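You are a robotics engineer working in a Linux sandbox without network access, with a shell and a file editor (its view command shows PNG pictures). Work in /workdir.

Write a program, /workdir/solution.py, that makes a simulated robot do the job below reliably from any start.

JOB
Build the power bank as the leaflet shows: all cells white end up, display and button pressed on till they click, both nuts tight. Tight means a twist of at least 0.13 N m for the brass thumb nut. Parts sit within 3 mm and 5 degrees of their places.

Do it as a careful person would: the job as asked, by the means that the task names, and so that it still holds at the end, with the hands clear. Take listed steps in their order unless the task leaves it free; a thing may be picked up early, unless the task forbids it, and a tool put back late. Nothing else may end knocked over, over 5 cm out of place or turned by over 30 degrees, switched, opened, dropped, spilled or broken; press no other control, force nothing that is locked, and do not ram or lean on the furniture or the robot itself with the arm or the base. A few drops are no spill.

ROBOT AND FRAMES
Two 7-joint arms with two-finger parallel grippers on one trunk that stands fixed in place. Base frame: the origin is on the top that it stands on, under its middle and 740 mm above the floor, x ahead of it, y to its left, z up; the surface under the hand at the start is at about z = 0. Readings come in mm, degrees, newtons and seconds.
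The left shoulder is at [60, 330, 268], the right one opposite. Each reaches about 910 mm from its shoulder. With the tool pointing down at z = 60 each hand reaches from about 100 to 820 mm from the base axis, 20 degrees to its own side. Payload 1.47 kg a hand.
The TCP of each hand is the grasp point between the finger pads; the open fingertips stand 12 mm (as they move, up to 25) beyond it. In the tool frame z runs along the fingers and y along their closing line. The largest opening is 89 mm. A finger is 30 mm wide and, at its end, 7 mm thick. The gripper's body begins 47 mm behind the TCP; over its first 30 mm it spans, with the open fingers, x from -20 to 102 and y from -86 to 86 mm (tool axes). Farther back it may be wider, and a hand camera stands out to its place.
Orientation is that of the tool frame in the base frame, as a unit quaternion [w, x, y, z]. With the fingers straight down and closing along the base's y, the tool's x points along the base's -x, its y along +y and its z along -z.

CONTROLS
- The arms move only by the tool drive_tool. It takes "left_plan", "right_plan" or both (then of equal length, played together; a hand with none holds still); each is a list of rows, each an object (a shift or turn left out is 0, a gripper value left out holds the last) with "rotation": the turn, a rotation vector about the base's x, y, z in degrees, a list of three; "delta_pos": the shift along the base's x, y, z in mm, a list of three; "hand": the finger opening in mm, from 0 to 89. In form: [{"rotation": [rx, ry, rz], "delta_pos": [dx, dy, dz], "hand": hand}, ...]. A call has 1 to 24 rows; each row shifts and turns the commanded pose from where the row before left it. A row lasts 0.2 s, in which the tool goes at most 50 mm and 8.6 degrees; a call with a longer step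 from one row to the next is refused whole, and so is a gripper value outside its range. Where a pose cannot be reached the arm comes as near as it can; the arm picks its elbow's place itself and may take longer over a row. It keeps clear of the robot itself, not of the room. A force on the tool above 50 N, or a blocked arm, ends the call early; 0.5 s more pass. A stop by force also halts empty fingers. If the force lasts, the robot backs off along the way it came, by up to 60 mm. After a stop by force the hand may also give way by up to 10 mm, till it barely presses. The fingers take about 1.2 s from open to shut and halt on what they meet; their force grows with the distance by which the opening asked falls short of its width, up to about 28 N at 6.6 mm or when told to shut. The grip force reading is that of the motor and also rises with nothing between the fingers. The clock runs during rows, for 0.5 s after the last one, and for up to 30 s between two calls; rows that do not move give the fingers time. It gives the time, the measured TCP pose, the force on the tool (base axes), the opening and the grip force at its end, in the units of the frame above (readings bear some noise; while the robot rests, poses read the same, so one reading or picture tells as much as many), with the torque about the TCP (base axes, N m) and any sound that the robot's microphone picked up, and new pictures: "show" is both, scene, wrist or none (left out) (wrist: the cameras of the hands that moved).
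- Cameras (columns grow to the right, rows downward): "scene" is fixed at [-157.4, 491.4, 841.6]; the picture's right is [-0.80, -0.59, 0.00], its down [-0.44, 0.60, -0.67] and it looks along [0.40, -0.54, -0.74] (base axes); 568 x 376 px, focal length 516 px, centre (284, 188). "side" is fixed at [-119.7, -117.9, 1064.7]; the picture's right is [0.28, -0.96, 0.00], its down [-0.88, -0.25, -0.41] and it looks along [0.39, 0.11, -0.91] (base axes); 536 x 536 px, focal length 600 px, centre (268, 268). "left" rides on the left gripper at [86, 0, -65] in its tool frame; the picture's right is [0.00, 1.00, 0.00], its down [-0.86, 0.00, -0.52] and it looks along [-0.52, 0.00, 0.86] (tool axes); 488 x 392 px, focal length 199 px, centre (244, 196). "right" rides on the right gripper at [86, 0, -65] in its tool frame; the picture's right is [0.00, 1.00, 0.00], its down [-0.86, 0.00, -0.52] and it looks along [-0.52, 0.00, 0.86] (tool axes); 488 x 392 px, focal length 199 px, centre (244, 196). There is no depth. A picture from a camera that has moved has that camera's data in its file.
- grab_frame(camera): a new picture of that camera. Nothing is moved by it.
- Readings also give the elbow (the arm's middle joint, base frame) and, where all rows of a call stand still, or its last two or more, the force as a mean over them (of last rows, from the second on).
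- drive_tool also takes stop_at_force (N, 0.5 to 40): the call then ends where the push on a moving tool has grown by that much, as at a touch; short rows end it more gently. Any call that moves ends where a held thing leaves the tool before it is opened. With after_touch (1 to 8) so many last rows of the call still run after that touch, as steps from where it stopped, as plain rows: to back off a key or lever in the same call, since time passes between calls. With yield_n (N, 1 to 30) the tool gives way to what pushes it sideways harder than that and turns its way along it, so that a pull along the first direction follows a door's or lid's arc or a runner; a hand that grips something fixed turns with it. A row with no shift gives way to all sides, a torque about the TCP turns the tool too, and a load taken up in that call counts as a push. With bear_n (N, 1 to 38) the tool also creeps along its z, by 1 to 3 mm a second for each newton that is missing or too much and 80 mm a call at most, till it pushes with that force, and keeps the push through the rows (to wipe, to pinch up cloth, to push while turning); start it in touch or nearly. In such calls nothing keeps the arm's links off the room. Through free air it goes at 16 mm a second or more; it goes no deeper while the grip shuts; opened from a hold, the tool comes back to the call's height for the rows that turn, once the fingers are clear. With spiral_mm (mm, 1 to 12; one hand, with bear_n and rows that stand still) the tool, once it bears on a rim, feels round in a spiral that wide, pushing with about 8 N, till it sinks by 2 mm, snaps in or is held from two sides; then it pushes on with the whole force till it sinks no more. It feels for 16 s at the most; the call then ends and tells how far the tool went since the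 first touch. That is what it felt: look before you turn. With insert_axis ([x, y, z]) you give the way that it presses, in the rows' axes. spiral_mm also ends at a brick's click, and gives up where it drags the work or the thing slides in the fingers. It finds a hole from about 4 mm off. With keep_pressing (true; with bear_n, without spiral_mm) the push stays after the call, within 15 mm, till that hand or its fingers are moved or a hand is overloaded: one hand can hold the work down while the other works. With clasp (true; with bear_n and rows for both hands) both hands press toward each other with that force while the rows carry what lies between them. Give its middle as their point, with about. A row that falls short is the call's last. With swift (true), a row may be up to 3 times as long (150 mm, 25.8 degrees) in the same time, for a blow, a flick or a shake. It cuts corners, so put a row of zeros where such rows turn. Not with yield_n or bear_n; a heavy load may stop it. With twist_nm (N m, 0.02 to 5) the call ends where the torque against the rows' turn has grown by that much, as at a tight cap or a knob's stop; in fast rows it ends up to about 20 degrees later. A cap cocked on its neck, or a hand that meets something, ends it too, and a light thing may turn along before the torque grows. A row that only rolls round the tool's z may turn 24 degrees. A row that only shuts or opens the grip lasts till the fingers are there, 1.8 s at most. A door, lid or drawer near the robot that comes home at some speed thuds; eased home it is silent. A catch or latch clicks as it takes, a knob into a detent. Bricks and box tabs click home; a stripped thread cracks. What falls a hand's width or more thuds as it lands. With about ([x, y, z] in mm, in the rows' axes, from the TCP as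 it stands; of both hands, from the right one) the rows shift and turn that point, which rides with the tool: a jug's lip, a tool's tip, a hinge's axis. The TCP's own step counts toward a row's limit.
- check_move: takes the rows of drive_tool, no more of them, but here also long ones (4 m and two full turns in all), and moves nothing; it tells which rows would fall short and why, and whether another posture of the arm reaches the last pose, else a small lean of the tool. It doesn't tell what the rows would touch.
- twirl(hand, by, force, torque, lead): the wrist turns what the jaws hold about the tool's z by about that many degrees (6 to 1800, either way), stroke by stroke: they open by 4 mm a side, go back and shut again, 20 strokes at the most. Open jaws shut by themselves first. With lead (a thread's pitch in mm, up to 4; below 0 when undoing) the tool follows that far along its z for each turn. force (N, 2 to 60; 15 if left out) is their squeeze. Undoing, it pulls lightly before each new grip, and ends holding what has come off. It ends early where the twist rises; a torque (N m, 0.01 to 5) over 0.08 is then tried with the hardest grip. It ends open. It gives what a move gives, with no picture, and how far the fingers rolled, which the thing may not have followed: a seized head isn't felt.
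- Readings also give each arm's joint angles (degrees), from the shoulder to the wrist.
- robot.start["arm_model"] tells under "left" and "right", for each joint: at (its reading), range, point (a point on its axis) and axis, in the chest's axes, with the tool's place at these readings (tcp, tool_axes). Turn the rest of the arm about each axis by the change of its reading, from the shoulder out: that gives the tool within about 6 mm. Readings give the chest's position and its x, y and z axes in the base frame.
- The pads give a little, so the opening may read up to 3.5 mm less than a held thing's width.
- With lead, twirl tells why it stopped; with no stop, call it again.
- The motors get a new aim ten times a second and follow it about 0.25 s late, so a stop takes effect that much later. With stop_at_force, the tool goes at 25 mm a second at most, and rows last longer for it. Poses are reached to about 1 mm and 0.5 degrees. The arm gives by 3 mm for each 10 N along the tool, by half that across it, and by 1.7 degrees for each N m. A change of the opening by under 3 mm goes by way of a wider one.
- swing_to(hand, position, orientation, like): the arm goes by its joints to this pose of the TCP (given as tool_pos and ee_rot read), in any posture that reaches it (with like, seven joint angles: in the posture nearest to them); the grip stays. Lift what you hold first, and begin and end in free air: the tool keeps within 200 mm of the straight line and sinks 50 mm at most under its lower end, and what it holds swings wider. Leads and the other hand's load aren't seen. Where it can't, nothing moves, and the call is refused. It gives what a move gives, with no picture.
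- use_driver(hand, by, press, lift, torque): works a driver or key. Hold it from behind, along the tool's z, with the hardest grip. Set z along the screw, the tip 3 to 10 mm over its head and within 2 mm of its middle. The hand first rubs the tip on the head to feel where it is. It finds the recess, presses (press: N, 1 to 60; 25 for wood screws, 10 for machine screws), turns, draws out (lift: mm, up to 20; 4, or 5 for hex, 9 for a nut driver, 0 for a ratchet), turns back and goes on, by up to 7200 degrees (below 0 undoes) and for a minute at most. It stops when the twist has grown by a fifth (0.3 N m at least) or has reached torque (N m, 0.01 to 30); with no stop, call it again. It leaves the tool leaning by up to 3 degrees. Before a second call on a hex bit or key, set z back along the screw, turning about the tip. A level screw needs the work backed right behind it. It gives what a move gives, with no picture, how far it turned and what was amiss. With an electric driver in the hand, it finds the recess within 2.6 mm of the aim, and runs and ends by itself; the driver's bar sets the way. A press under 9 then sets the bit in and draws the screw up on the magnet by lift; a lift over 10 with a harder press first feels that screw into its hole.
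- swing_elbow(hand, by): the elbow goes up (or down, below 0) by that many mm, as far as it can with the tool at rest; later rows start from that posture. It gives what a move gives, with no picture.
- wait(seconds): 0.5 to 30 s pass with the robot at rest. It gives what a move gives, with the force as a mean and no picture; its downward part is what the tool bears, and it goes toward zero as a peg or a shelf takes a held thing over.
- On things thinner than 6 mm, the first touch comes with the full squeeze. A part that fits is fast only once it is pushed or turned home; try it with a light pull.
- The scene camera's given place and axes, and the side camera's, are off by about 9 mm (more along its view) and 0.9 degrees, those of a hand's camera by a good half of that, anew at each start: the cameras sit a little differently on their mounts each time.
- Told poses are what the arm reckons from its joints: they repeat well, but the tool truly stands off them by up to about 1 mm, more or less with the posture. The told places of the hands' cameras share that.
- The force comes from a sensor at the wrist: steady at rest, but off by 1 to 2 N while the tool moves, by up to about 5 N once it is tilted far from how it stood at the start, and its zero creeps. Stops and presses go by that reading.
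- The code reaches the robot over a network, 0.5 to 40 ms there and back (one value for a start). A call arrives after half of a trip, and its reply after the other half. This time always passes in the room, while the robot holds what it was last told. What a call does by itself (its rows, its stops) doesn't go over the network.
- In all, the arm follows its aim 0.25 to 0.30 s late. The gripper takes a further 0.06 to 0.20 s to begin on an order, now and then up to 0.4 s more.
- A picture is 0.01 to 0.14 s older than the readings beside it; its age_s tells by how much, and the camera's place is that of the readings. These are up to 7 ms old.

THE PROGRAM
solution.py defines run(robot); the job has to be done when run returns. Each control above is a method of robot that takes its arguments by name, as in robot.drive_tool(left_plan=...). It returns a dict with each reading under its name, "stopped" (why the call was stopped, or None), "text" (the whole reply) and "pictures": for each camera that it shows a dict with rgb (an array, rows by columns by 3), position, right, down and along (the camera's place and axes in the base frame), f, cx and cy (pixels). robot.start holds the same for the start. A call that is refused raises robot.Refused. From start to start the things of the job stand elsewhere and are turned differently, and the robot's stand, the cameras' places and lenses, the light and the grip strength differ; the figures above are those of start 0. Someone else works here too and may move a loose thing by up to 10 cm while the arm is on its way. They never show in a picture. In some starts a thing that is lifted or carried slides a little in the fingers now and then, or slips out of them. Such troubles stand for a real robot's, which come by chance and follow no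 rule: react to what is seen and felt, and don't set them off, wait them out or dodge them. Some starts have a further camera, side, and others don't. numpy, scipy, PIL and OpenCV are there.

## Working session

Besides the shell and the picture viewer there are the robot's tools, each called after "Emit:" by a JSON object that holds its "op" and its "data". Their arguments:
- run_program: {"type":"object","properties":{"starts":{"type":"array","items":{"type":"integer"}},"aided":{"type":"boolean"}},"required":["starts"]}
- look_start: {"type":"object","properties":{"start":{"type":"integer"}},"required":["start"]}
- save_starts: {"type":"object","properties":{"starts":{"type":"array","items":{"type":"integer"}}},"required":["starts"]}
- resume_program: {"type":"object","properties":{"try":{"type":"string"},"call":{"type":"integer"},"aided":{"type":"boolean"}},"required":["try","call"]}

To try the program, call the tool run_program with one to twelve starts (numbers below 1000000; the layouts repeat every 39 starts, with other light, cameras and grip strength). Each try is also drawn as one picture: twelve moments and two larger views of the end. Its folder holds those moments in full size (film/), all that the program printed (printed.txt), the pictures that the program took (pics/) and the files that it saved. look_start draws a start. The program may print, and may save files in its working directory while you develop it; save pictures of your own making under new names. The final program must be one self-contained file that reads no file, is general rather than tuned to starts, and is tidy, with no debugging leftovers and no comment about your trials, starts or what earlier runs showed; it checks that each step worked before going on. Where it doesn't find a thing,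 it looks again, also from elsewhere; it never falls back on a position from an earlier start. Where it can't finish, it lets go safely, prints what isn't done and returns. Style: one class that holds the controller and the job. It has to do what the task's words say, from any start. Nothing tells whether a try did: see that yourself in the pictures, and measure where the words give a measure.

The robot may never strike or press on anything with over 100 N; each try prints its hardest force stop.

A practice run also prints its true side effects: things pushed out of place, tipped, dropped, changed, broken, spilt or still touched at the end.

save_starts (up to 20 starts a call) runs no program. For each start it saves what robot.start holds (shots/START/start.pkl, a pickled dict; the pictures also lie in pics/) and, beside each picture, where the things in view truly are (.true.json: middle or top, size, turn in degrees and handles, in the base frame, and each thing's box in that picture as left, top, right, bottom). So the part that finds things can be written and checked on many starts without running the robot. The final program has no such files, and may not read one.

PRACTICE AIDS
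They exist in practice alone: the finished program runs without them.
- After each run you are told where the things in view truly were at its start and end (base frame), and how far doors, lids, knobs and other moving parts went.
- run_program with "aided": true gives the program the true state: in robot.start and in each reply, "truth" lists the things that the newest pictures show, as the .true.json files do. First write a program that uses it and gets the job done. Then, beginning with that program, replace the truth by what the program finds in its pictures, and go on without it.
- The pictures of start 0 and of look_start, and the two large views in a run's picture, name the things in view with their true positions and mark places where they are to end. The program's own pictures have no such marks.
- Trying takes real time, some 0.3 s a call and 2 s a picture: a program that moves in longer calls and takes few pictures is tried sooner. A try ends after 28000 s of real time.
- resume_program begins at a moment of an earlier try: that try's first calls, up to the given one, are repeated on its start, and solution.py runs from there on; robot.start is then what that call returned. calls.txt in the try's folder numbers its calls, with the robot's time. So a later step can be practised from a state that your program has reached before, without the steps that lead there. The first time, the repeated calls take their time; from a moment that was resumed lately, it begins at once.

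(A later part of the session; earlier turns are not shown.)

```bash
cd /workdir && cat src/35_parts.py src/50_motion.py
```

```text
# ----------------------------------------------------------------------------------------------
# The parts. Each one's origin is the middle of its underside, with x along its length.
# ----------------------------------------------------------------------------------------------

RODS = (-47.5, 47.5)
ROD_TOP = 108.0
BORES = grid((-31.5, -10.5, 10.5, 31.5), (-10.5, 10.5))
UNSEEN, OTHER, BLUE, NAVY, PURPLE, RED, ORANGE, BRASS, GREEN, BROWN, WHITE, DARK = range(12)


def mark(length, width, z, radius=0.0, x=0.0, y=0.0, shade=0):
    return edges_of(prism(length, width, z, z, radius, x, y), "mark", shade)


def spot(diameter, z, x=0.0, y=0.0, shade=-1):
    return mark(diameter, diameter, z, diameter / 2, x, y, shade)


def kind_of(name, colour, count, body, features, extras=(), shade=0, turns=2, leans=False):
    """turns is the number of ways round that look alike (0 if round); leans: it may lie aslant on a stand."""
    length, width, height = 2 * body.half
    return SimpleNamespace(name=name, colour=colour, count=count, length=length, width=width, height=height,
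                           radius=body.radius, solids=[body, *extras], turns=turns, leans=leans,
                           edges=np.concatenate([edges_of(body, shade=shade), *features]))


def walls(top):
    return ([prism(114, 2.7, 0, top, y=y) for y in (-24.65, 24.65)]
            + [prism(2.7, 52, 0, top, x=x) for x in (-55.65, 55.65)])


def strips_and_holes(z):
    return [mark(76, 8, z + 0.25, y=y) for y in (-10.5, 10.5)] + [spot(4.9, z, x) for x in RODS]


BASE = kind_of("base", DARK, 1, prism(114, 52, 0, 12, 4),
               [mark(108.5, 46.5, 12, 2, shade=-1)] + [edges_of(cylinder(3.9, 14, ROD_TOP, x)) for x in RODS],
               [cylinder(4, 0, ROD_TOP, x) for x in RODS], shade=-1)
PLATE = kind_of("contact plate", GREEN, 1, prism(107, 45, 0, 5.1, 2.5), strips_and_holes(5.1), leans=True)
HOLDER = kind_of("cell holder", DARK, 1, prism(107, 45, 0, 24, 2.5),
                 [spot(19, 24, x, y) for x, y in BORES] + [spot(4.8, 24, x) for x in RODS], shade=-1)
CELL = kind_of("cell", PURPLE, 8, cylinder(18.2, 0, 64.7), [spot(14, 65, shade=1)], turns=0)
CAP = kind_of("cell cap", ORANGE, 1, prism(107, 45, 0, 14, 2.5), strips_and_holes(14))
SPACER = kind_of("spacer", WHITE, 2, cylinder(12, 0, 10), [spot(12, 10, shade=1), spot(5, 10)], turns=0)
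BOARD = kind_of("control board", NAVY, 1, prism(106, 43, 0, 2, 3),
                [spot(5, 2, x, shade=0) for x in RODS] + [mark(14, 6.5, 14, 0, -28, y, 1) for y in (-9, 9)]
                + [mark(14, 5, 8.4, x=6, shade=1), mark(20, 16, 4.8, x=6), mark(7, 7, 4.3, x=30, shade=1),
                   mark(9, 9, 5.2, 0, 27, 14)],
                [prism(14, 24.5, 2, 14, x=-28), prism(4, 9, 2, 14, x=-14), prism(20, 16, 2, 8.4, x=6),
                 prism(7, 7, 2, 9, x=30), prism(9, 9, 2, 5.2, 0, 27, 14)], turns=1, leans=True)
BUTTON = kind_of("button", RED, 1, cylinder(11.2, 0, 11.2), [spot(11, 11.2, shade=0)], turns=0)
DISPLAY = kind_of("display", WHITE, 1, prism(26.3, 20.2, 0, 9.7, 0.5),
                  [mark(26.4, 20.4, 9.7, shade=1), mark(22.5, 16.5, 9.7, shade=-1)])
CASE = kind_of("case", WHITE, 1, prism(114, 52, 0, 80, 4),
               [mark(114, 52, 80, 4, shade=1), mark(108.5, 46.4, 80, 2, shade=-1)])
LID = kind_of("lid", DARK, 1, prism(114, 52, 0, 5, 4),
              [spot(4.8, 5, x) for x in RODS] + [mark(15, 7.6, 5, 2, -28, y) for y in (-9, 9)]
              + [mark(28, 22, 5, 2, 6), spot(13.9, 5, 30, shade=0), mark(5, 10.6, 5, 2.4, -14, shade=-1)],
              turns=1, leans=True)
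NUT = kind_of("thumb nut", BRASS, 2, cylinder(18, 0, 9.9), [spot(18, 9.8, shade=0), spot(5, 9.5)], turns=0)
RACK = kind_of("rack", BROWN, 1, prism(190, 90, 0, 16, 2), [mark(190, 90, 16, 2)])
TRAY = kind_of("tray", BRASS, 1, prism(110, 90, 0, 20, 10), [])
PARTS = (BASE, PLATE, HOLDER, CELL, CAP, SPACER, BOARD, BUTTON, DISPLAY, CASE, LID, NUT)


def load_balls(kind, in_hand):
    """Balls that cover a held thing, in the tool frame."""
    balls = []
    for solid in placed(in_hand, kind.solids):
        inner = np.maximum(solid.half - 4, 0)
        balls += list(apply(solid.pose, grid(*(np.linspace(-h, h, 1 + int(np.ceil(h / 14))) for h in inner))))
    return np.c_[balls, np.full(len(balls), 5.5)]



def held_by(kind, hold, tips, offsets=(0,), drop=0):
    """The width between the fingers, their tips' height on the part, and the places along it to hold it at.

    drop is how far above its seat the part is let go if the fingers cannot follow it all the way."""
    vars(kind).update(hold=hold, tips=tips, offsets=offsets, drop=drop)


BASE.solids[:1] = [prism(114, 52, 0, 3, 4)] + walls(12)
CASE.solids[:1] = walls(80)
ALONG = (0, 14, -14, 27, -27)
held_by(BASE, 52, 4, ALONG)
held_by(PLATE, 45, 0, ALONG, drop=10)
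held_by(HOLDER, 45, 9, ALONG)
held_by(CELL, 18.2, 52, drop=14)
held_by(CAP, 45, 2, ALONG)
held_by(SPACER, 12, 2)
held_by(BOARD, 24.5, 4, (-28,))
held_by(BUTTON, 11.2, 4)
held_by(DISPLAY, 20.2, 2.5, (0, 5, -5))
held_by(CASE, 52, 55, ALONG)
held_by(LID, 52, -1, ALONG)
held_by(NUT, 18, 4)


def ways_round(kind):
    """The turns about its own upright axis that leave a part looking the same."""
    return [turn(z=yaw) for yaw in np.arange(0, 360, 360 / (kind.turns or 24))]


def grips_on(kind):
    """Tool poses in the part's frame, each with a cost, the best first."""
    return [(abs(x - kind.offsets[0]) / 9, shift(x, 0, kind.tips + tip_reach(kind.hold)) @ turn(z=yaw) @ DOWN)
            for x in kind.offsets for yaw in ((0, 180) if kind.turns == 1 else (0,))]


def grasp_pose(pose, grip):
    return pose @ grip


def above(tool, hanging=0.0):
    """The pose over the given one at which the fingers, and what hangs from them, pass over everything."""
    return shift(z=max(0, CLEAR_HEIGHT + 26 + hanging - tool[2, 3])) @ tool

# ----------------------------------------------------------------------------------------------
# The controller and the job
# ----------------------------------------------------------------------------------------------

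CLEAR_HEIGHT = 125.0  # Above this the hand passes over everything that stands on the table.
TABLE = prism(4000, 4000, -100, 0)
CLUTTER = prism(4000, 4000, -100, CLEAR_HEIGHT - 10)


class PowerBankBuilder:
    """Steps that go wrong raise RuntimeError; the step is then taken up again from what is seen."""

    def __init__(self, robot):
        self.robot = robot
        self.readings = dict(robot.start)
        chest = np.array(robot.start["chest position"])
        self.arms = {hand: arm_from(robot.start["arm_model"][hand], chest) for hand in HANDS}
        self.aims = {hand: self.tool(hand) for hand in HANDS}
        self.openings = {hand: self.width(hand) for hand in HANDS}
        self.loads = {hand: None for hand in HANDS}
        self.mounts = {hand: mount_by_fingers(robot.start["pictures"][hand]) for hand in HANDS}
        self.random = np.random.default_rng(0)
        self.room = []
        self.things = []
        self.overview = []
        self.built = []

    # ------------------------------------------------------------------ readings and plain moves

    def call(self, control, **arguments):
        reply = getattr(self.robot, control)(**arguments)
        self.readings.update({key: value for key, value in reply.items() if key.startswith(HANDS)})
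        return reply

    def tool(self, hand):
        w, x, y, z = self.readings[hand + "_ee_rot"]
        pose = shift(*self.readings[hand + "_tool_pos"])
        pose[:3, :3] = Rotation.from_quat([x, y, z, w]).as_matrix()
        return pose

    def joints(self, hand):
        return np.array(self.readings[hand + "_joint angles"], float)

    def width(self, hand):
        return self.readings[hand + "_gripper_width"]

    def force(self, hand):
        return np.array(self.readings[hand + "_ft_force"])

    def drive(self, hand, poses, opening=None, **options):
        """Takes the commanded pose through the given ones; returns why it stopped early, if it did."""
        if opening is not None:
            self.openings[hand] = opening
        for first in range(0, len(poses), 24):
            line, rows = [self.aims[hand]] + poses[first:first + 24], []
            for start, end in zip(line, line[1:]):
                delta, rotation = step_between(start, end)
                rows.append({"delta_pos": delta.tolist(), "rotation": rotation.tolist()})
            if opening is not None:
                rows[0]["hand"] = float(opening)
            stopped = self.call("drive_tool", **{hand + "_plan": rows}, **options)["stopped"]
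            self.aims[hand] = line[-1]
            if stopped:
                self.aims[hand] = self.tool(hand)
                if "row's line" in stopped:
                    dense = [p for a, b in zip(line, line[1:]) for p in [a] + poses_between(a, b, 0.1, 1)]
                    self.aims[hand] = min(dense, key=lambda pose: distance(pose, self.tool(hand)))
                return stopped
        return None

    def move(self, hand, target, opening=None, mm=45.0):
        """A straight move through free air."""
        stopped = self.drive(hand, poses_between(self.aims[hand], target, mm, 8), opening)
        if stopped:
            raise RuntimeError(stopped)
        if distance(self.tool(hand), target) > 4:
            raise RuntimeError("the hand fell short of its aim")

    def settle(self, hand, target, point):
        """The arm stops up to a millimetre off. Comes down anew until a point of the tool is where it belongs."""
        aim = target
        for attempt in range(12):
            away = shift(*self.random.uniform((-1, -1, 5), (1, 1, 11))) @ aim
            stopped = self.drive(hand, poses_between(self.aims[hand], away, 15, 4) + [away, aim, aim, aim])
            if stopped:
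                raise RuntimeError(stopped)
            miss = (apply(target, [point]) - apply(self.tool(hand), [point]))[0] * (1, 1, 0)
            trace("miss", miss[:2])
            if np.linalg.norm(miss) < 0.25 + 0.025 * attempt:
                return
            aim = shift(*(0.3 * miss)) @ aim

    def feel(self, hand, delta, force, mm):
        """Shifts the hand in rows of so many mm until the push on it has grown by the force; tells if it did."""
        target = shift(*delta) @ self.aims[hand]
        stopped = self.drive(hand, poses_between(self.aims[hand], target, mm, 8), stop_at_force=force)
        if stopped and "as much as was asked" not in stopped:
            raise RuntimeError(stopped)
        return bool(stopped)

    def set_opening(self, hand, opening):
        self.drive(hand, [self.aims[hand]], opening)

    def swing(self, hand, posture, target=None):
        target = arm_state(self.arms[hand], posture)[0][0] if target is None else target
        x, y, z, w = Rotation.from_matrix(target[:3, :3]).as_quat().tolist()
        stopped = self.call("swing_to", hand=hand, position=target[:3, 3].tolist(), orientation=[w, x, y, z],
                            like=posture.tolist())["stopped"]
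        self.aims[hand] = self.tool(hand) if stopped else target
        if stopped:
            raise RuntimeError(stopped)

    # ------------------------------------------------------------------ keeping clear

    def hand_balls(self, hand):
        """The gripper as it is now, with what it holds."""
        balls, load = gripper_balls(self.width(hand)), self.loads[hand]
        return balls if load is None else np.concatenate([balls, load_balls(load.kind, load.in_hand)])

    def fixtures(self, hand):
        """Everything fixed that this hand has to avoid, but for its own arm's foot."""
        other = self.arms[HANDS[hand == "left"]]
        return self.room + CAMERA_POST + placed(shift(*other.foot), ARM_FOOT + [cylinder(104, 215, 600)])

    def arm_gaps(self, hand, postures, balls):
        """For each posture the gap of the arm to the room, and of the arm and hand to the arm itself."""
        arm = self.arms[hand]
        tools, centres = arm_state(arm, postures)
        gap = gap_to(self.fixtures(hand) + [CLUTTER], centres, ARM_RADII)
        bulk = balls[balls[:, 3] > 5]
        outer = np.concatenate([centres[:, ARM_LINKS > 5], apply(tools, bulk[:, :3])], 1)
        radii = np.r_[ARM_RADII[ARM_LINKS > 5] - 4, bulk[:, 3]]
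        own = np.minimum(gap_between(outer, radii, centres[:, ARM_LINKS < 4], ARM_RADII[ARM_LINKS < 4]),
                         gap_to(placed(shift(*arm.foot), ARM_FOOT), outer, radii))
        forearm = (ARM_LINKS == 4) | (ARM_LINKS == 5) & (ARM_BALLS[:, 3] < 800)
        own = np.minimum(own, gap_between(outer[:, -len(bulk):], bulk[:, 3], centres[:, forearm], ARM_RADII[forearm]))
        wrist = (ARM_LINKS == 5) & (ARM_BALLS[:, 3] > 780)
        own = np.minimum(own, gap_between(centres[:, wrist], ARM_RADII[wrist] - 4,
                                          centres[:, ARM_LINKS < 3], ARM_RADII[ARM_LINKS < 3]))
        return np.minimum(gap, own)

    def travel_gaps(self, hand, postures, balls):
        """For each posture the smallest gap of arm and hand on a way above the things on the table."""
        other = HANDS[hand == "left"]
        tools, centres = arm_state(self.arms[hand], postures)
        hand_centres = apply(tools, balls[:, :3])
        solids = self.fixtures(hand) + [CLUTTER] + placed(shift(*self.arms[hand].foot), ARM_FOOT)
        gap = np.minimum(self.arm_gaps(hand, postures, balls), gap_to(solids, hand_centres, balls[:, 3]))
        other_tool, other_centres = arm_state(self.arms[other], self.joints(other))
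        other_centres = np.concatenate([other_centres[0], apply(other_tool[0], [(0, 0, -40), (20, 0, -100)])])
        other_radii = np.r_[ARM_RADII, 95, 100]
        coarse = (balls[:, 3] > 5) | (np.arange(len(balls)) % 4 == 0)
        return np.minimum(gap, gap_between(np.concatenate([centres, hand_centres[:, coarse]], 1),
                                           np.r_[ARM_RADII, balls[coarse, 3]], other_centres, other_radii))

    def route(self, hand, goal):
        """Postures that lead to the goal by clear, straight joint moves, or None."""
        arm, start, balls = self.arms[hand], self.joints(hand), self.hand_balls(hand)
        ends = np.array([start, goal])
        end_gaps = self.travel_gaps(hand, ends, balls)
        if end_gaps[1] < 0:
            return None

        def clear(a, b):
            line = joint_line(a, b)
            away = np.abs(line[:, None] - ends)[..., :6].max(-1)
            needed = np.minimum(12.0, (np.minimum(end_gaps, 12) - 2 + 0.25 * np.maximum(away - 6, 0)).min(1))
            places = arm_state(arm, line)[0][:, :3, 3]
            chord = np.linspace(places[0], places[-1], len(places))
            return (np.linalg.norm(places - chord, axis=1).max() < 170
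                    and places[:, 2].min() > min(places[0, 2], places[-1, 2]) - 40
                    and (self.travel_gaps(hand, line, balls) >= needed).all())

        if clear(start, goal):
            return [goal]
        trees = [[[start]], [[goal]]]
        for attempt in range(400):
            sample = start + (goal - start) * self.random.uniform(size=7)
            sample += self.random.normal(size=7) * (12 + attempt / 6) * np.array([1, 1, 1, 1, 0.5, 1, 0])
            sample[[1, 3]] -= self.random.uniform(0, 20), self.random.uniform(0, 30)
            sample = np.clip(sample, arm.limits[:, 0] + 8, arm.limits[:, 1] - 8)
            if self.travel_gaps(hand, sample, balls)[0] < 12:
                continue
            joined = []
            for tree in trees:
                nearest = sorted(tree, key=lambda path: np.abs(path[-1] - sample).sum() + 100 * len(path))[:2]
                path = next((path for path in nearest if clear(path[-1], sample)), None)
                if path:
                    tree.append(path + [sample])
                    joined.append(path)
            if len(joined) == 2:
                way, short = joined[0] + [sample] + joined[1][::-1], [0]
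                while short[-1] < len(way) - 1:
                    short.append(next(k for k in range(len(way) - 1, short[-1], -1)
                                      if k == short[-1] + 1 or clear(way[short[-1]], way[k])))
                return [way[k] for k in short[1:]]
        return None

    def park(self, hand, shoulder=90.0):
        """Stands the arm upright, out of the other one's way, with its shoulder turned as given."""
        posture = np.array([shoulder, 0, 30 - shoulder, 20, 0, 40, self.joints(hand)[6].clip(-150, 150)])
        if np.abs(posture - self.joints(hand)).max() > 8:
            self.follow_route(hand, posture)

    def follow_route(self, hand, posture, target=None):
        for _ in range(3):
            way = self.route(hand, posture)
            if way is None:
                break
            try:
                for via in way[:-1]:
                    self.swing(hand, via)
                return self.swing(hand, posture, target)
            except self.robot.Refused:
                if len(way) == 1:
                    break
        raise RuntimeError("no clear way for the %s arm" % hand)

    def travel(self, hand, posture, target, opening=None):
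        """Brings the hand to a pose above the things on the table, in the given posture."""
        self.park(HANDS[hand == "left"])
        if opening is not None and abs(opening - self.width(hand)) > 1.5:
            self.set_opening(hand, opening)
        self.follow_route(hand, posture, target)

    def best_posture(self, hand, poses, balls, near=None):
        """The cost and the posture of the arm at the first pose from which it best follows them all."""
        arm = self.arms[hand]
        near = self.joints(hand) if near is None else near
        postures = current = postures_for(arm, poses[0], near)
        if not len(postures):
            return np.inf, None
        gap, room = self.arm_gaps(hand, current, balls), joint_room(arm, current)
        for pose in [p for a, b in zip(poses, poses[1:]) for p in poses_between(a, b, 45, 15)]:
            current, reached = solve_joints(arm, pose, current, 3)
            gap = np.minimum(gap, np.where(reached, self.arm_gaps(hand, current, balls), -1))
            room = np.minimum(room, joint_room(arm, current))
        stretch = np.maximum(0, 55 - np.minimum(postures[:, 3], current[:, 3]))
        cost = (np.abs(postures - near).max(1) / 60 + np.abs(postures[:, [2, 4]]).sum(1) / 90
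                + np.maximum(0, 25 - gap) / 5 + np.maximum(0, 20 - room) / 4 + stretch / 8)
        cost[(gap < 2) | (room < 3)] = np.inf
        return cost.min(), postures[cost.argmin()]
```

```bash
cd /workdir && cat src/60_seeing.py src/70_handling.py; cat dev.py exp_lib.py exp_a.py
```

```text
    # ------------------------------------------------------------------ seeing

    def view(self, hand, picture):
        axes = np.array([picture["right"], picture["down"], picture["along"]]).T
        tool = self.tool(hand)
        tool[:3, :3] = Rotation.from_matrix(axes @ NOMINAL_MOUNT[:3, :3].T).as_matrix()
        view = view_of(picture, tool @ self.mounts[hand], placed(tool, gripper_blinds(self.width(hand))) + self.posts())
        view.hand, view.tool, view.colours = hand, tool, colours_of(view)
        return view

    def look(self, hand):
        self.call("wait", seconds=0.5)
        return self.view(hand, self.call("grab_frame", camera=hand)["pictures"][hand])

    def posts(self):
        return CAMERA_POST + [solid for arm in self.arms.values() for solid in placed(shift(*arm.foot), ARM_FOOT)]

    def table_area(self):
        return -60, self.room[0].pose[1, 3] + 100, self.room[1].pose[0, 3] - 100, 440

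    def look_round(self, thoroughness):
        """Takes pictures from above till each patch of the table is seen that well; gives them."""
        area = self.table_area()
        patches = grid(np.arange(area[0] + 30, 640, 25), np.arange(area[1] + 30, area[3] - 40, 25), [10])
        patches = patches[gap_to(self.room + self.posts(), patches[:, None] + (0, 0, 50), np.zeros(1)) > 20]
        balls, blank = gripper_balls(89), SimpleNamespace(**vars(self.overview[0]))

        def worth(camera):
            blank.pose = camera
            pixels, inside = project(blank, patches)
            inside &= (pixels[:, 1] < 225) & ~hidden(camera[:3, 3], patches, self.posts() + self.room[2:])
            return inside * np.minimum(sharpness(camera, patches), 0.6)

        stations = [shift(x, y, 225) @ turn(z=yaw) @ DOWN for x, y, yaw in self.random.uniform(
            (80, area[1] + 90, 0), (560, area[3] - 60, 360), (400, 3))]
        stations = [tool for tool in stations
                    if gap_to(self.room + self.posts(), apply(tool, balls[:, :3]), balls[:, 3]) > 20]
        worths = np.array([worth(tool @ NOMINAL_MOUNT) for tool in stations])
        needed, views = np.full(len(patches), thoroughness), []
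        for hand in HANDS:
            own = (patches[:, 1] > 60) if hand == "left" else np.ones(len(patches), bool)
            untried = np.ones(len(stations), bool)
            for _ in range(4 if hand == "left" else 10):
                gains = np.minimum(worths, needed * own).sum(1) * untried
                for k in np.argsort(-gains)[:40]:
                    untried[k] = False
                    cost, posture = self.best_posture(hand, [stations[k]], balls)
                    if cost < 6:
                        break
                if gains[k] < 5 or cost >= 6:
                    break
                try:
                    self.travel(hand, posture, stations[k], 89)
                except RuntimeError:
                    continue
                views.append(self.look(hand))
                needed = np.maximum(0, needed - worths[k])
        return views

    def take_stock(self, views, kinds):
        """Adds to the known things those of the kinds that are still missing and that the views show."""
        found = [thing for kind in kinds if self.missing(kind)
                 for thing in find(kind, views, self.table_area()) if is_sure(thing)]
        for thing in sorted(found, key=lambda thing: -thing.support):
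            if self.missing(thing.kind) and not any(
                    distance(level(thing.pose, 0), level(other.pose, 0)) < (thing.kind.width + other.kind.width) / 2 - 3
                    for other in self.things if other.kind is not RACK or thing.kind is not CELL
                    if thing.kind is not RACK or other.kind is not CELL):
                self.things.append(thing)

    def missing(self, kind):
        held = [load for load in self.loads.values() if load]
        return kind.count - sum(thing.kind is kind for thing in self.things + self.built + held)

    def survey(self):
        """Finds the room and all parts, and with them where exactly the cameras sit on the hands."""
        self.overview = [self.view(hand, self.robot.start["pictures"][hand]) for hand in HANDS]
        self.room = room_from(self.overview)
        for attempt in range(3):
            self.overview += self.look_round(0.55)
            self.take_stock(self.overview, PARTS + (RACK, TRAY))
            adjust_mounts(self.mounts, self.overview,
                          [thing for thing in self.things if not thing.kind.leans and thing.kind in PARTS])
            self.room = room_from(self.overview)
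            if not any(self.missing(kind) for kind in PARTS):
                break
        for thing in self.things:
            near = best_views(self.overview, thing.pose[:3, 3] + (0, 0, thing.kind.height), 4)
            thing.pose = fit_lying(thing.kind, thing.pose, near, 1.5)[0]

    # ------------------------------------------------------------------ choosing how to hold a part

    def solids(self, things):
        return [solid for thing in things for solid in placed(thing.pose, thing.kind.solids)]

    def obstacles(self, but=None):
        return self.solids(thing for thing in self.things + self.built if thing is not but) + self.room + self.posts()

    def column_gap(self, tool, opening, obstacles, rises=(0, 12, 30, 55, 85, 120)):
        """The gripper's gap to the obstacles on its way straight down to a pose."""
        balls = gripper_balls(opening)
        centres = apply(tool, balls[:, :3]) + np.array(rises)[:, None, None] * (0, 0, 1)
        return gap_to(obstacles, centres, balls[:, 3]).min()

    def best_approach(self, hand, options, balls, near):
        """Of options (cost, tool pose, ...) for coming down, the cheapest that the arm can follow."""
        best = np.inf, None, None
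        for option in sorted(options, key=lambda option: option[0]):
            if option[0] + 0.8 < best[0]:
                cost, posture = self.best_posture(hand, [above(option[1]), option[1]], balls, near)
                best = min(best, (option[0] + cost, option, posture), key=lambda entry: entry[0])
        return best

    def pick_options(self, thing, grip):
        kind, obstacles, options = thing.kind, self.obstacles(thing), []
        for way in ways_round(kind):
            tool = grasp_pose(thing.pose @ way, grip)
            if not any(distance(tool, pose) < 5 and tool[:3, 0] @ pose[:3, 0] > 0.95 for pose in thing.failed):
                for play, cost in ((9, 0), (5, 1.5)):
                    gap = self.column_gap(tool, kind.hold + play, obstacles)
                    if gap > 0.8:
                        options.append((cost + 0.06 * max(0, 12 - gap) ** 2, tool, way, kind.hold + play))
        return options

    def place_options(self, kind, in_hand, goals, but=None):
        obstacles, options = self.obstacles(but), []
        for goal in [goal @ way for goal in goals for way in ways_round(kind)]:
            for drop in sorted({0, kind.drop}):
                tool = shift(z=drop) @ goal @ inverse(in_hand)
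                gap = self.column_gap(tool, kind.hold + 5, obstacles)
                if gap > 0.3:
                    options.append((0.05 * max(0, 8 - gap) ** 2, tool, goal, drop))
        return options

    def plan(self, thing, goals, hands=HANDS):
        """The best hand and grip with which to take the thing to one of the goals, or None."""
        best, kind = SimpleNamespace(cost=np.inf), thing.kind
        for extra, grip in grips_on(kind):
            if extra + 2 > best.cost:
                break
            picks = self.pick_options(thing, grip)
            places = self.place_options(kind, inverse(grip), goals, thing) if picks else []
            for hand in hands if places else []:
                balls = gripper_balls(kind.hold + 9)
                cost, pick, posture = self.best_approach(hand, picks, balls, self.joints(hand))
                if extra + cost < best.cost:
                    cost += extra + self.best_approach(hand, places, balls, posture)[0]
                    if cost < best.cost:
                        best = SimpleNamespace(cost=cost, hand=hand, grip=grip, posture=posture, tool=pick[1],
                                               way=pick[2], opening=pick[3])
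        return best if best.cost < np.inf else None

    # ------------------------------------------------------------------ picking up

    def refit(self, thing, views, off):
        """Corrects a loose thing's pose from new views; tells whether it is there."""
        blinds = self.solids(other for other in self.things + self.built if other is not thing)
        pose, support, amount = fit_lying(thing.kind, thing.pose, views, off, blinds)
        trace("refit", thing, pose, support, amount)
        if support > 0.35:
            thing.pose = pose
        return support > 0.35

    def pick(self, thing, plan):
        hand, kind = plan.hand, thing.kind
        self.travel(hand, plan.posture, above(plan.tool), plan.opening)
        views = [self.look(hand)]
        if not self.refit(thing, views, 3):
            raise RuntimeError("the %s is not where it was" % kind.name)
        tool = grasp_pose(thing.pose @ plan.way, plan.grip)
        clear = max(kind.height - kind.tips + 12, 25)
        self.move(hand, above(tool))
        self.move(hand, tool @ shift(z=-clear), mm=25)
        views.append(self.look(hand))
        if not self.refit(thing, views, 1.5):
            raise RuntimeError("the %s is not where it was" % kind.name)
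        tool = grasp_pose(thing.pose @ plan.way, plan.grip)
        self.move(hand, tool @ shift(z=-clear))
        if not self.feel(hand, tool[:3, 2] * (clear - 3), 3, 3):
            self.feel(hand, tool[:3, 2] * (3 + 4 * (kind.tips < 1)), 2, 1)
        short = (tool[:3, 3] - self.tool(hand)[:3, 3]) @ tool[:3, 2]
        trace("pick short", short, self.force(hand))
        if short > 2.5:
            thing.failed.append(tool)
            raise RuntimeError("something is in the way of the fingers")
        self.set_opening(hand, kind.hold - 2)
        self.set_opening(hand, 0)
        trace("width", self.width(hand), self.force(hand))
        if not -4.5 < self.width(hand) - kind.hold < 2:
            raise RuntimeError("the grip on the %s failed" % kind.name)
        in_hand = inverse(self.tool(hand)) @ thing.pose @ plan.way
        in_hand = shift(y=-in_hand[1, 3]) @ in_hand
        self.things.remove(thing)
        self.loads[hand] = SimpleNamespace(kind=kind, in_hand=in_hand)
        self.move(hand, shift(z=20) @ self.aims[hand], mm=10)
        self.move(hand, above(self.aims[hand], kind.tips), mm=30)

    # ------------------------------------------------------------------ fitting a part

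    def refit_load(self, hand, view):
        load = self.loads[hand]
        kind = load.kind
        spread = (1.5, 0.3, 0.8, 0.5, 1.5, 0.5 if kind.turns else 0.01)
        pose, support, amount = fit(kind.edges, view.tool @ load.in_hand, [view], spread)
        trace("load", load, inverse(view.tool) @ pose, support, amount)
        load.in_hand = inverse(view.tool) @ pose

    def move_assembly(self, pose):
        for part in self.built:
            part.pose = pose @ part.seat

    def sight(self, hand, views, target):
        """Fits the assembly to the views; gives the pose of the target parts' frame."""
        load = self.loads[hand]
        views = [SimpleNamespace(**{**vars(view), "blinds": view.blinds + (
            placed(view.tool @ load.in_hand, load.kind.solids) if load else [])}) for view in views]
        blinds = self.solids(self.built + self.things)
        edges = np.concatenate([placed_edges(part.seat, part.kind.edges) for part in self.built])
        pose, support, amount = fit(edges, level(self.built[0].pose, 0), views, (2, 2, 0.3, 0.01, 0.01, 1.5), blinds)
        trace("assembly", self.built[0], pose, support, amount)
        self.move_assembly(level(pose))
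        edges = np.concatenate([placed_edges(part.seat, part.kind.edges) for part in self.built if part.kind is target])
        pose, support, amount = fit(edges, self.built[0].pose, views, (0.5, 0.5, 0.3, 0.01, 0.01, 0.3), blinds)
        trace("target", self.built[0], pose, support, amount)
        return level(pose)

    def look_from(self, hand, offsets):
        """A view from the first of these offsets, along the tool's level axes, that the arm can get to."""
        home, balls = self.aims[hand], self.hand_balls(hand)
        for offset in offsets:
            tool = shift(*(level(home)[:3, :3] @ offset)) @ home
            posture, reached = solve_joints(self.arms[hand], tool, self.joints(hand), 6)
            if reached[0] and joint_room(self.arms[hand], posture)[0] > 4 and self.travel_gaps(hand, posture, balls)[0] > 5:
                self.move(hand, tool)
                return [self.look(hand)]
        return []

    def install(self, hand, step):
        load = self.loads[hand]
        kind, base = load.kind, self.built[0].pose
        options = self.place_options(kind, load.in_hand, [base @ seat for seat in step.seats])
        _, option, posture = self.best_approach(hand, options, self.hand_balls(hand), self.joints(hand))
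        if option is None:
            raise RuntimeError("no way to put the %s on" % kind.name)
        _, tool, goal, drop = option
        seat = inverse(base) @ goal
        _, posture = self.best_posture(hand, [above(tool, kind.tips), tool], self.hand_balls(hand), posture)
        self.travel(hand, posture, above(tool, kind.tips))
        views = self.look_from(hand, [(-45, 45, 0), (-45, -45, 0), (-45, 0, 0), (0, 50, 0), (0, -50, 0)])
        frame = self.sight(hand, views, step.target) if views else base
        hover = shift(z=max(step.entry + 12 - seat[2, 3], 25))
        self.move(hand, above(frame @ seat @ inverse(load.in_hand), kind.tips))
        self.move(hand, hover @ frame @ seat @ inverse(load.in_hand), mm=20)
        views.append(self.look(hand))
        self.refit_load(hand, views[-1])
        frame = self.sight(hand, views, step.target)
        return seat, frame, drop
# ---- development only
import pickle as _pickle, time as _time, os as _os, glob as _glob
np.set_printoptions(suppress=True,precision=2,linewidth=170)
def _logged(cls):
    plain=cls.call
    def call(self,control,**a):
        if not hasattr(self,'log'): self.log=[]; self.ncall=0; self.tag=''
        self.ncall+=1
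        try: r=plain(self,control,**a)
        except self.robot.Refused as e:
            print('  REFUSED',self.ncall,control,e); raise
        if r.get('stopped') and 'by as much as was asked' not in r['stopped']: print('  STOP',self.ncall,r['stopped'])
        extra={k:v for k,v in r.items() if not k.startswith(HANDS+('stopped',)) and k not in('text','stopped','pictures','truth','time','taken','chest position','chest axes','head pan, tilt')}
        if extra: print('  extra',self.ncall,extra)
        if 'time' in r: self.readings['time']=r['time']
        for c,p in r.get('pictures',{}).items():
            self.log.append(dict(n=self.ncall,tag=self.tag,cam=c,mount=self.mounts.get(c),pic={k:v for k,v in p.items() if k!='rgb'},readings={k:v for k,v in self.readings.items() if k not in('pictures','text','truth','arm_model')}))
        self.last=r
        return r
    cls.call=call
_logged(PowerBankBuilder)
def _save(b): _pickle.dump(getattr(b,'log',[]),open('log.pkl','wb'))
_KINDS={k.name:k for k in PARTS+(RACK,TRAY)}
class _P(_pickle.Pickler):
    def persistent_id(self,o):
        if isinstance(o,SimpleNamespace) and hasattr(o,'edges') and _KINDS.get(getattr(o,'name',0)) is o: return o.name
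class _U(_pickle.Unpickler):
    def persistent_load(self,n): return _KINDS[n]
def _checkpoint(b,name=''):
    st={k:v for k,v in vars(b).items() if k not in('robot','log','last','overview','readings')}
    st['readings']={k:v for k,v in b.readings.items() if k not in('pictures','text','truth')}
    st['overview']=[SimpleNamespace(**{**vars(v),'image':v.image.astype(np.float16)}) for v in b.overview] if name=='survey' else None
    _P(open('state_%04d.pkl'%b.ncall,'wb')).dump(st); print('== checkpoint',name,'call',b.ncall,'t',b.readings.get('time'))
def _restore(robot,path,first=None):
    b=PowerBankBuilder.__new__(PowerBankBuilder); vars(b).update(_U(open(path,'rb')).load()); b.robot=robot; b.log=[]
    if b.overview is None: b.overview=_U(open(first,'rb')).load()['overview'] if first else []
    for v in b.overview: v.image=v.image.astype(np.float32)
    return b
def _p(T): return '(%.1f %.1f %.1f y%.1f t%.1f)'%(*T[:3,3],yaw_of(T),tilt_of(T))
def _d(A,B):
    d,r=step_between(np.eye(4),inverse(A)@B); return '[%.2f %.2f %.2f|%.2f %.2f %.2f]'%(*d,*r)
QUIET=set()
def trace(what,*a):
    out=[]
    if what in QUIET: return
    if what=='miss': print('(%.1f %.1f)'%tuple(a[0]),end=''); return
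    if what in('refit','assembly','target'):
        t,pose,s,n=a; out=[t.kind.name.split()[-1],_p(pose),_d(t.pose,pose),'%.2f/%.0f'%(s,n)]
    elif what=='load':
        l,pose,s,n=a; out=[_d(l.in_hand,pose),'now',_d(DOWN,pose),'%.2f/%.0f'%(s,n)]
    else: out=[np.round(x,2) if isinstance(x,(float,np.ndarray)) else x for x in a]
    print(' ',what,*out)
def _sync(b,n):
    b.readings.update({k:v for k,v in b.robot.start.items() if k.startswith(HANDS)}); b.aims={h:b.tool(h) for h in HANDS}; b.ncall=n
def S(kind,seats,entry,target): return SimpleNamespace(kind=kind,seats=seats,entry=entry,target=target)
def under(b,hand,frame): return (inverse(frame)@b.tool(hand)@b.loads[hand].in_hand)
def do(b,step,floor,force=4,after=None):
    kind=step.kind; b.tag=kind.name.split()[-1]; print('---',kind.name,b.ncall,b.readings.get('time'))
    thing=[t for t in b.things if t.kind is kind][0]
    plan=b.plan(thing,[b.built[0].pose@s for s in step.seats]); hand=plan.hand
    
    b.pick(thing,plan)
    seat,frame,drop=b.install(hand,step)
    load=b.loads[hand]
    b.settle(hand,shift(z=step.entry+2.5-seat[2,3])@frame@seat@inverse(load.in_hand),load.in_hand[:3,3])
    print('settled',_d(seat,under(b,hand,frame)))
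    hit=b.feel(hand,(0,0,-7),2.5,0.7); z=under(b,hand,frame)[2,3]; print('entry',hit,_d(level(seat,0),under(b,hand,frame)),b.force(hand))
    if hit:
        hit=b.feel(hand,(0,0,step.entry-5-z),8,1); z=under(b,hand,frame)[2,3]; print('harder',hit,_d(level(seat,0),under(b,hand,frame)),b.force(hand))
    if hit: b.look(hand); raise RuntimeError('blocked')
    if drop: floor=seat[2,3]+drop
    hit=b.feel(hand,(0,0,floor-z),force,2.5); z=under(b,hand,frame)[2,3]; print('seat',hit,'%.2f'%z,b.force(hand),b.readings[hand+'_ft_torque'])
    if after: after(b,hand,frame)
    if not drop: seat=seat.copy(); seat[2,3]=z
    b.set_opening(hand,kind.hold+5); b.loads[hand]=None
    b.move(hand,above(b.aims[hand]),mm=25)
    part=SimpleNamespace(kind=kind,seat=seat,pose=frame@seat); b.built.append(part)
    v=b.look(hand); pose,s,n=fit(kind.edges,part.pose,[v],(1,1,3,0.5,0.5,0.5),b.solids(b.built[:-1])); trace('refit',part,pose,s,n)
    _checkpoint(b,kind.name)
    return hand,part
def touch(b,hand,x,y,z0,z1,yaw=None):
    base=b.built[0].pose; T=level(b.aims[hand]); R=T[:3,:3]
    T=shift(*apply(base,[(x,y,z0+tip_reach(0))])[0])@turn(z=yaw_of(b.aims[hand])-180)@DOWN
    b.move(hand,above(T),0); b.move(hand,T,mm=20); hit=b.feel(hand,(0,0,z1-z0),3,1.0)
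    print('touch',x,y,hit,'%.2f'%(b.tool(hand)[2,3]-tip_reach(0)-base[2,3])); b.move(hand,above(b.aims[hand]),mm=25)
def press(b,hand,frame):
    for f in (6,6,6,6):
        pass
def run(robot):
    b=_restore(robot,'/workdir/runs/021_start5/state_0468.pkl'); QUIET.update(['assembly','pick short'])
    b.built[-1].seat[2,3]=61
    try:
        for x in RODS: do(b,S(SPACER,[shift(x,0,75)],ROD_TOP,BASE),68)
        do(b,S(BOARD,[shift(z=85),shift(z=85)@turn(z=180)],ROD_TOP,BASE),78)
    finally: _save(b)
```

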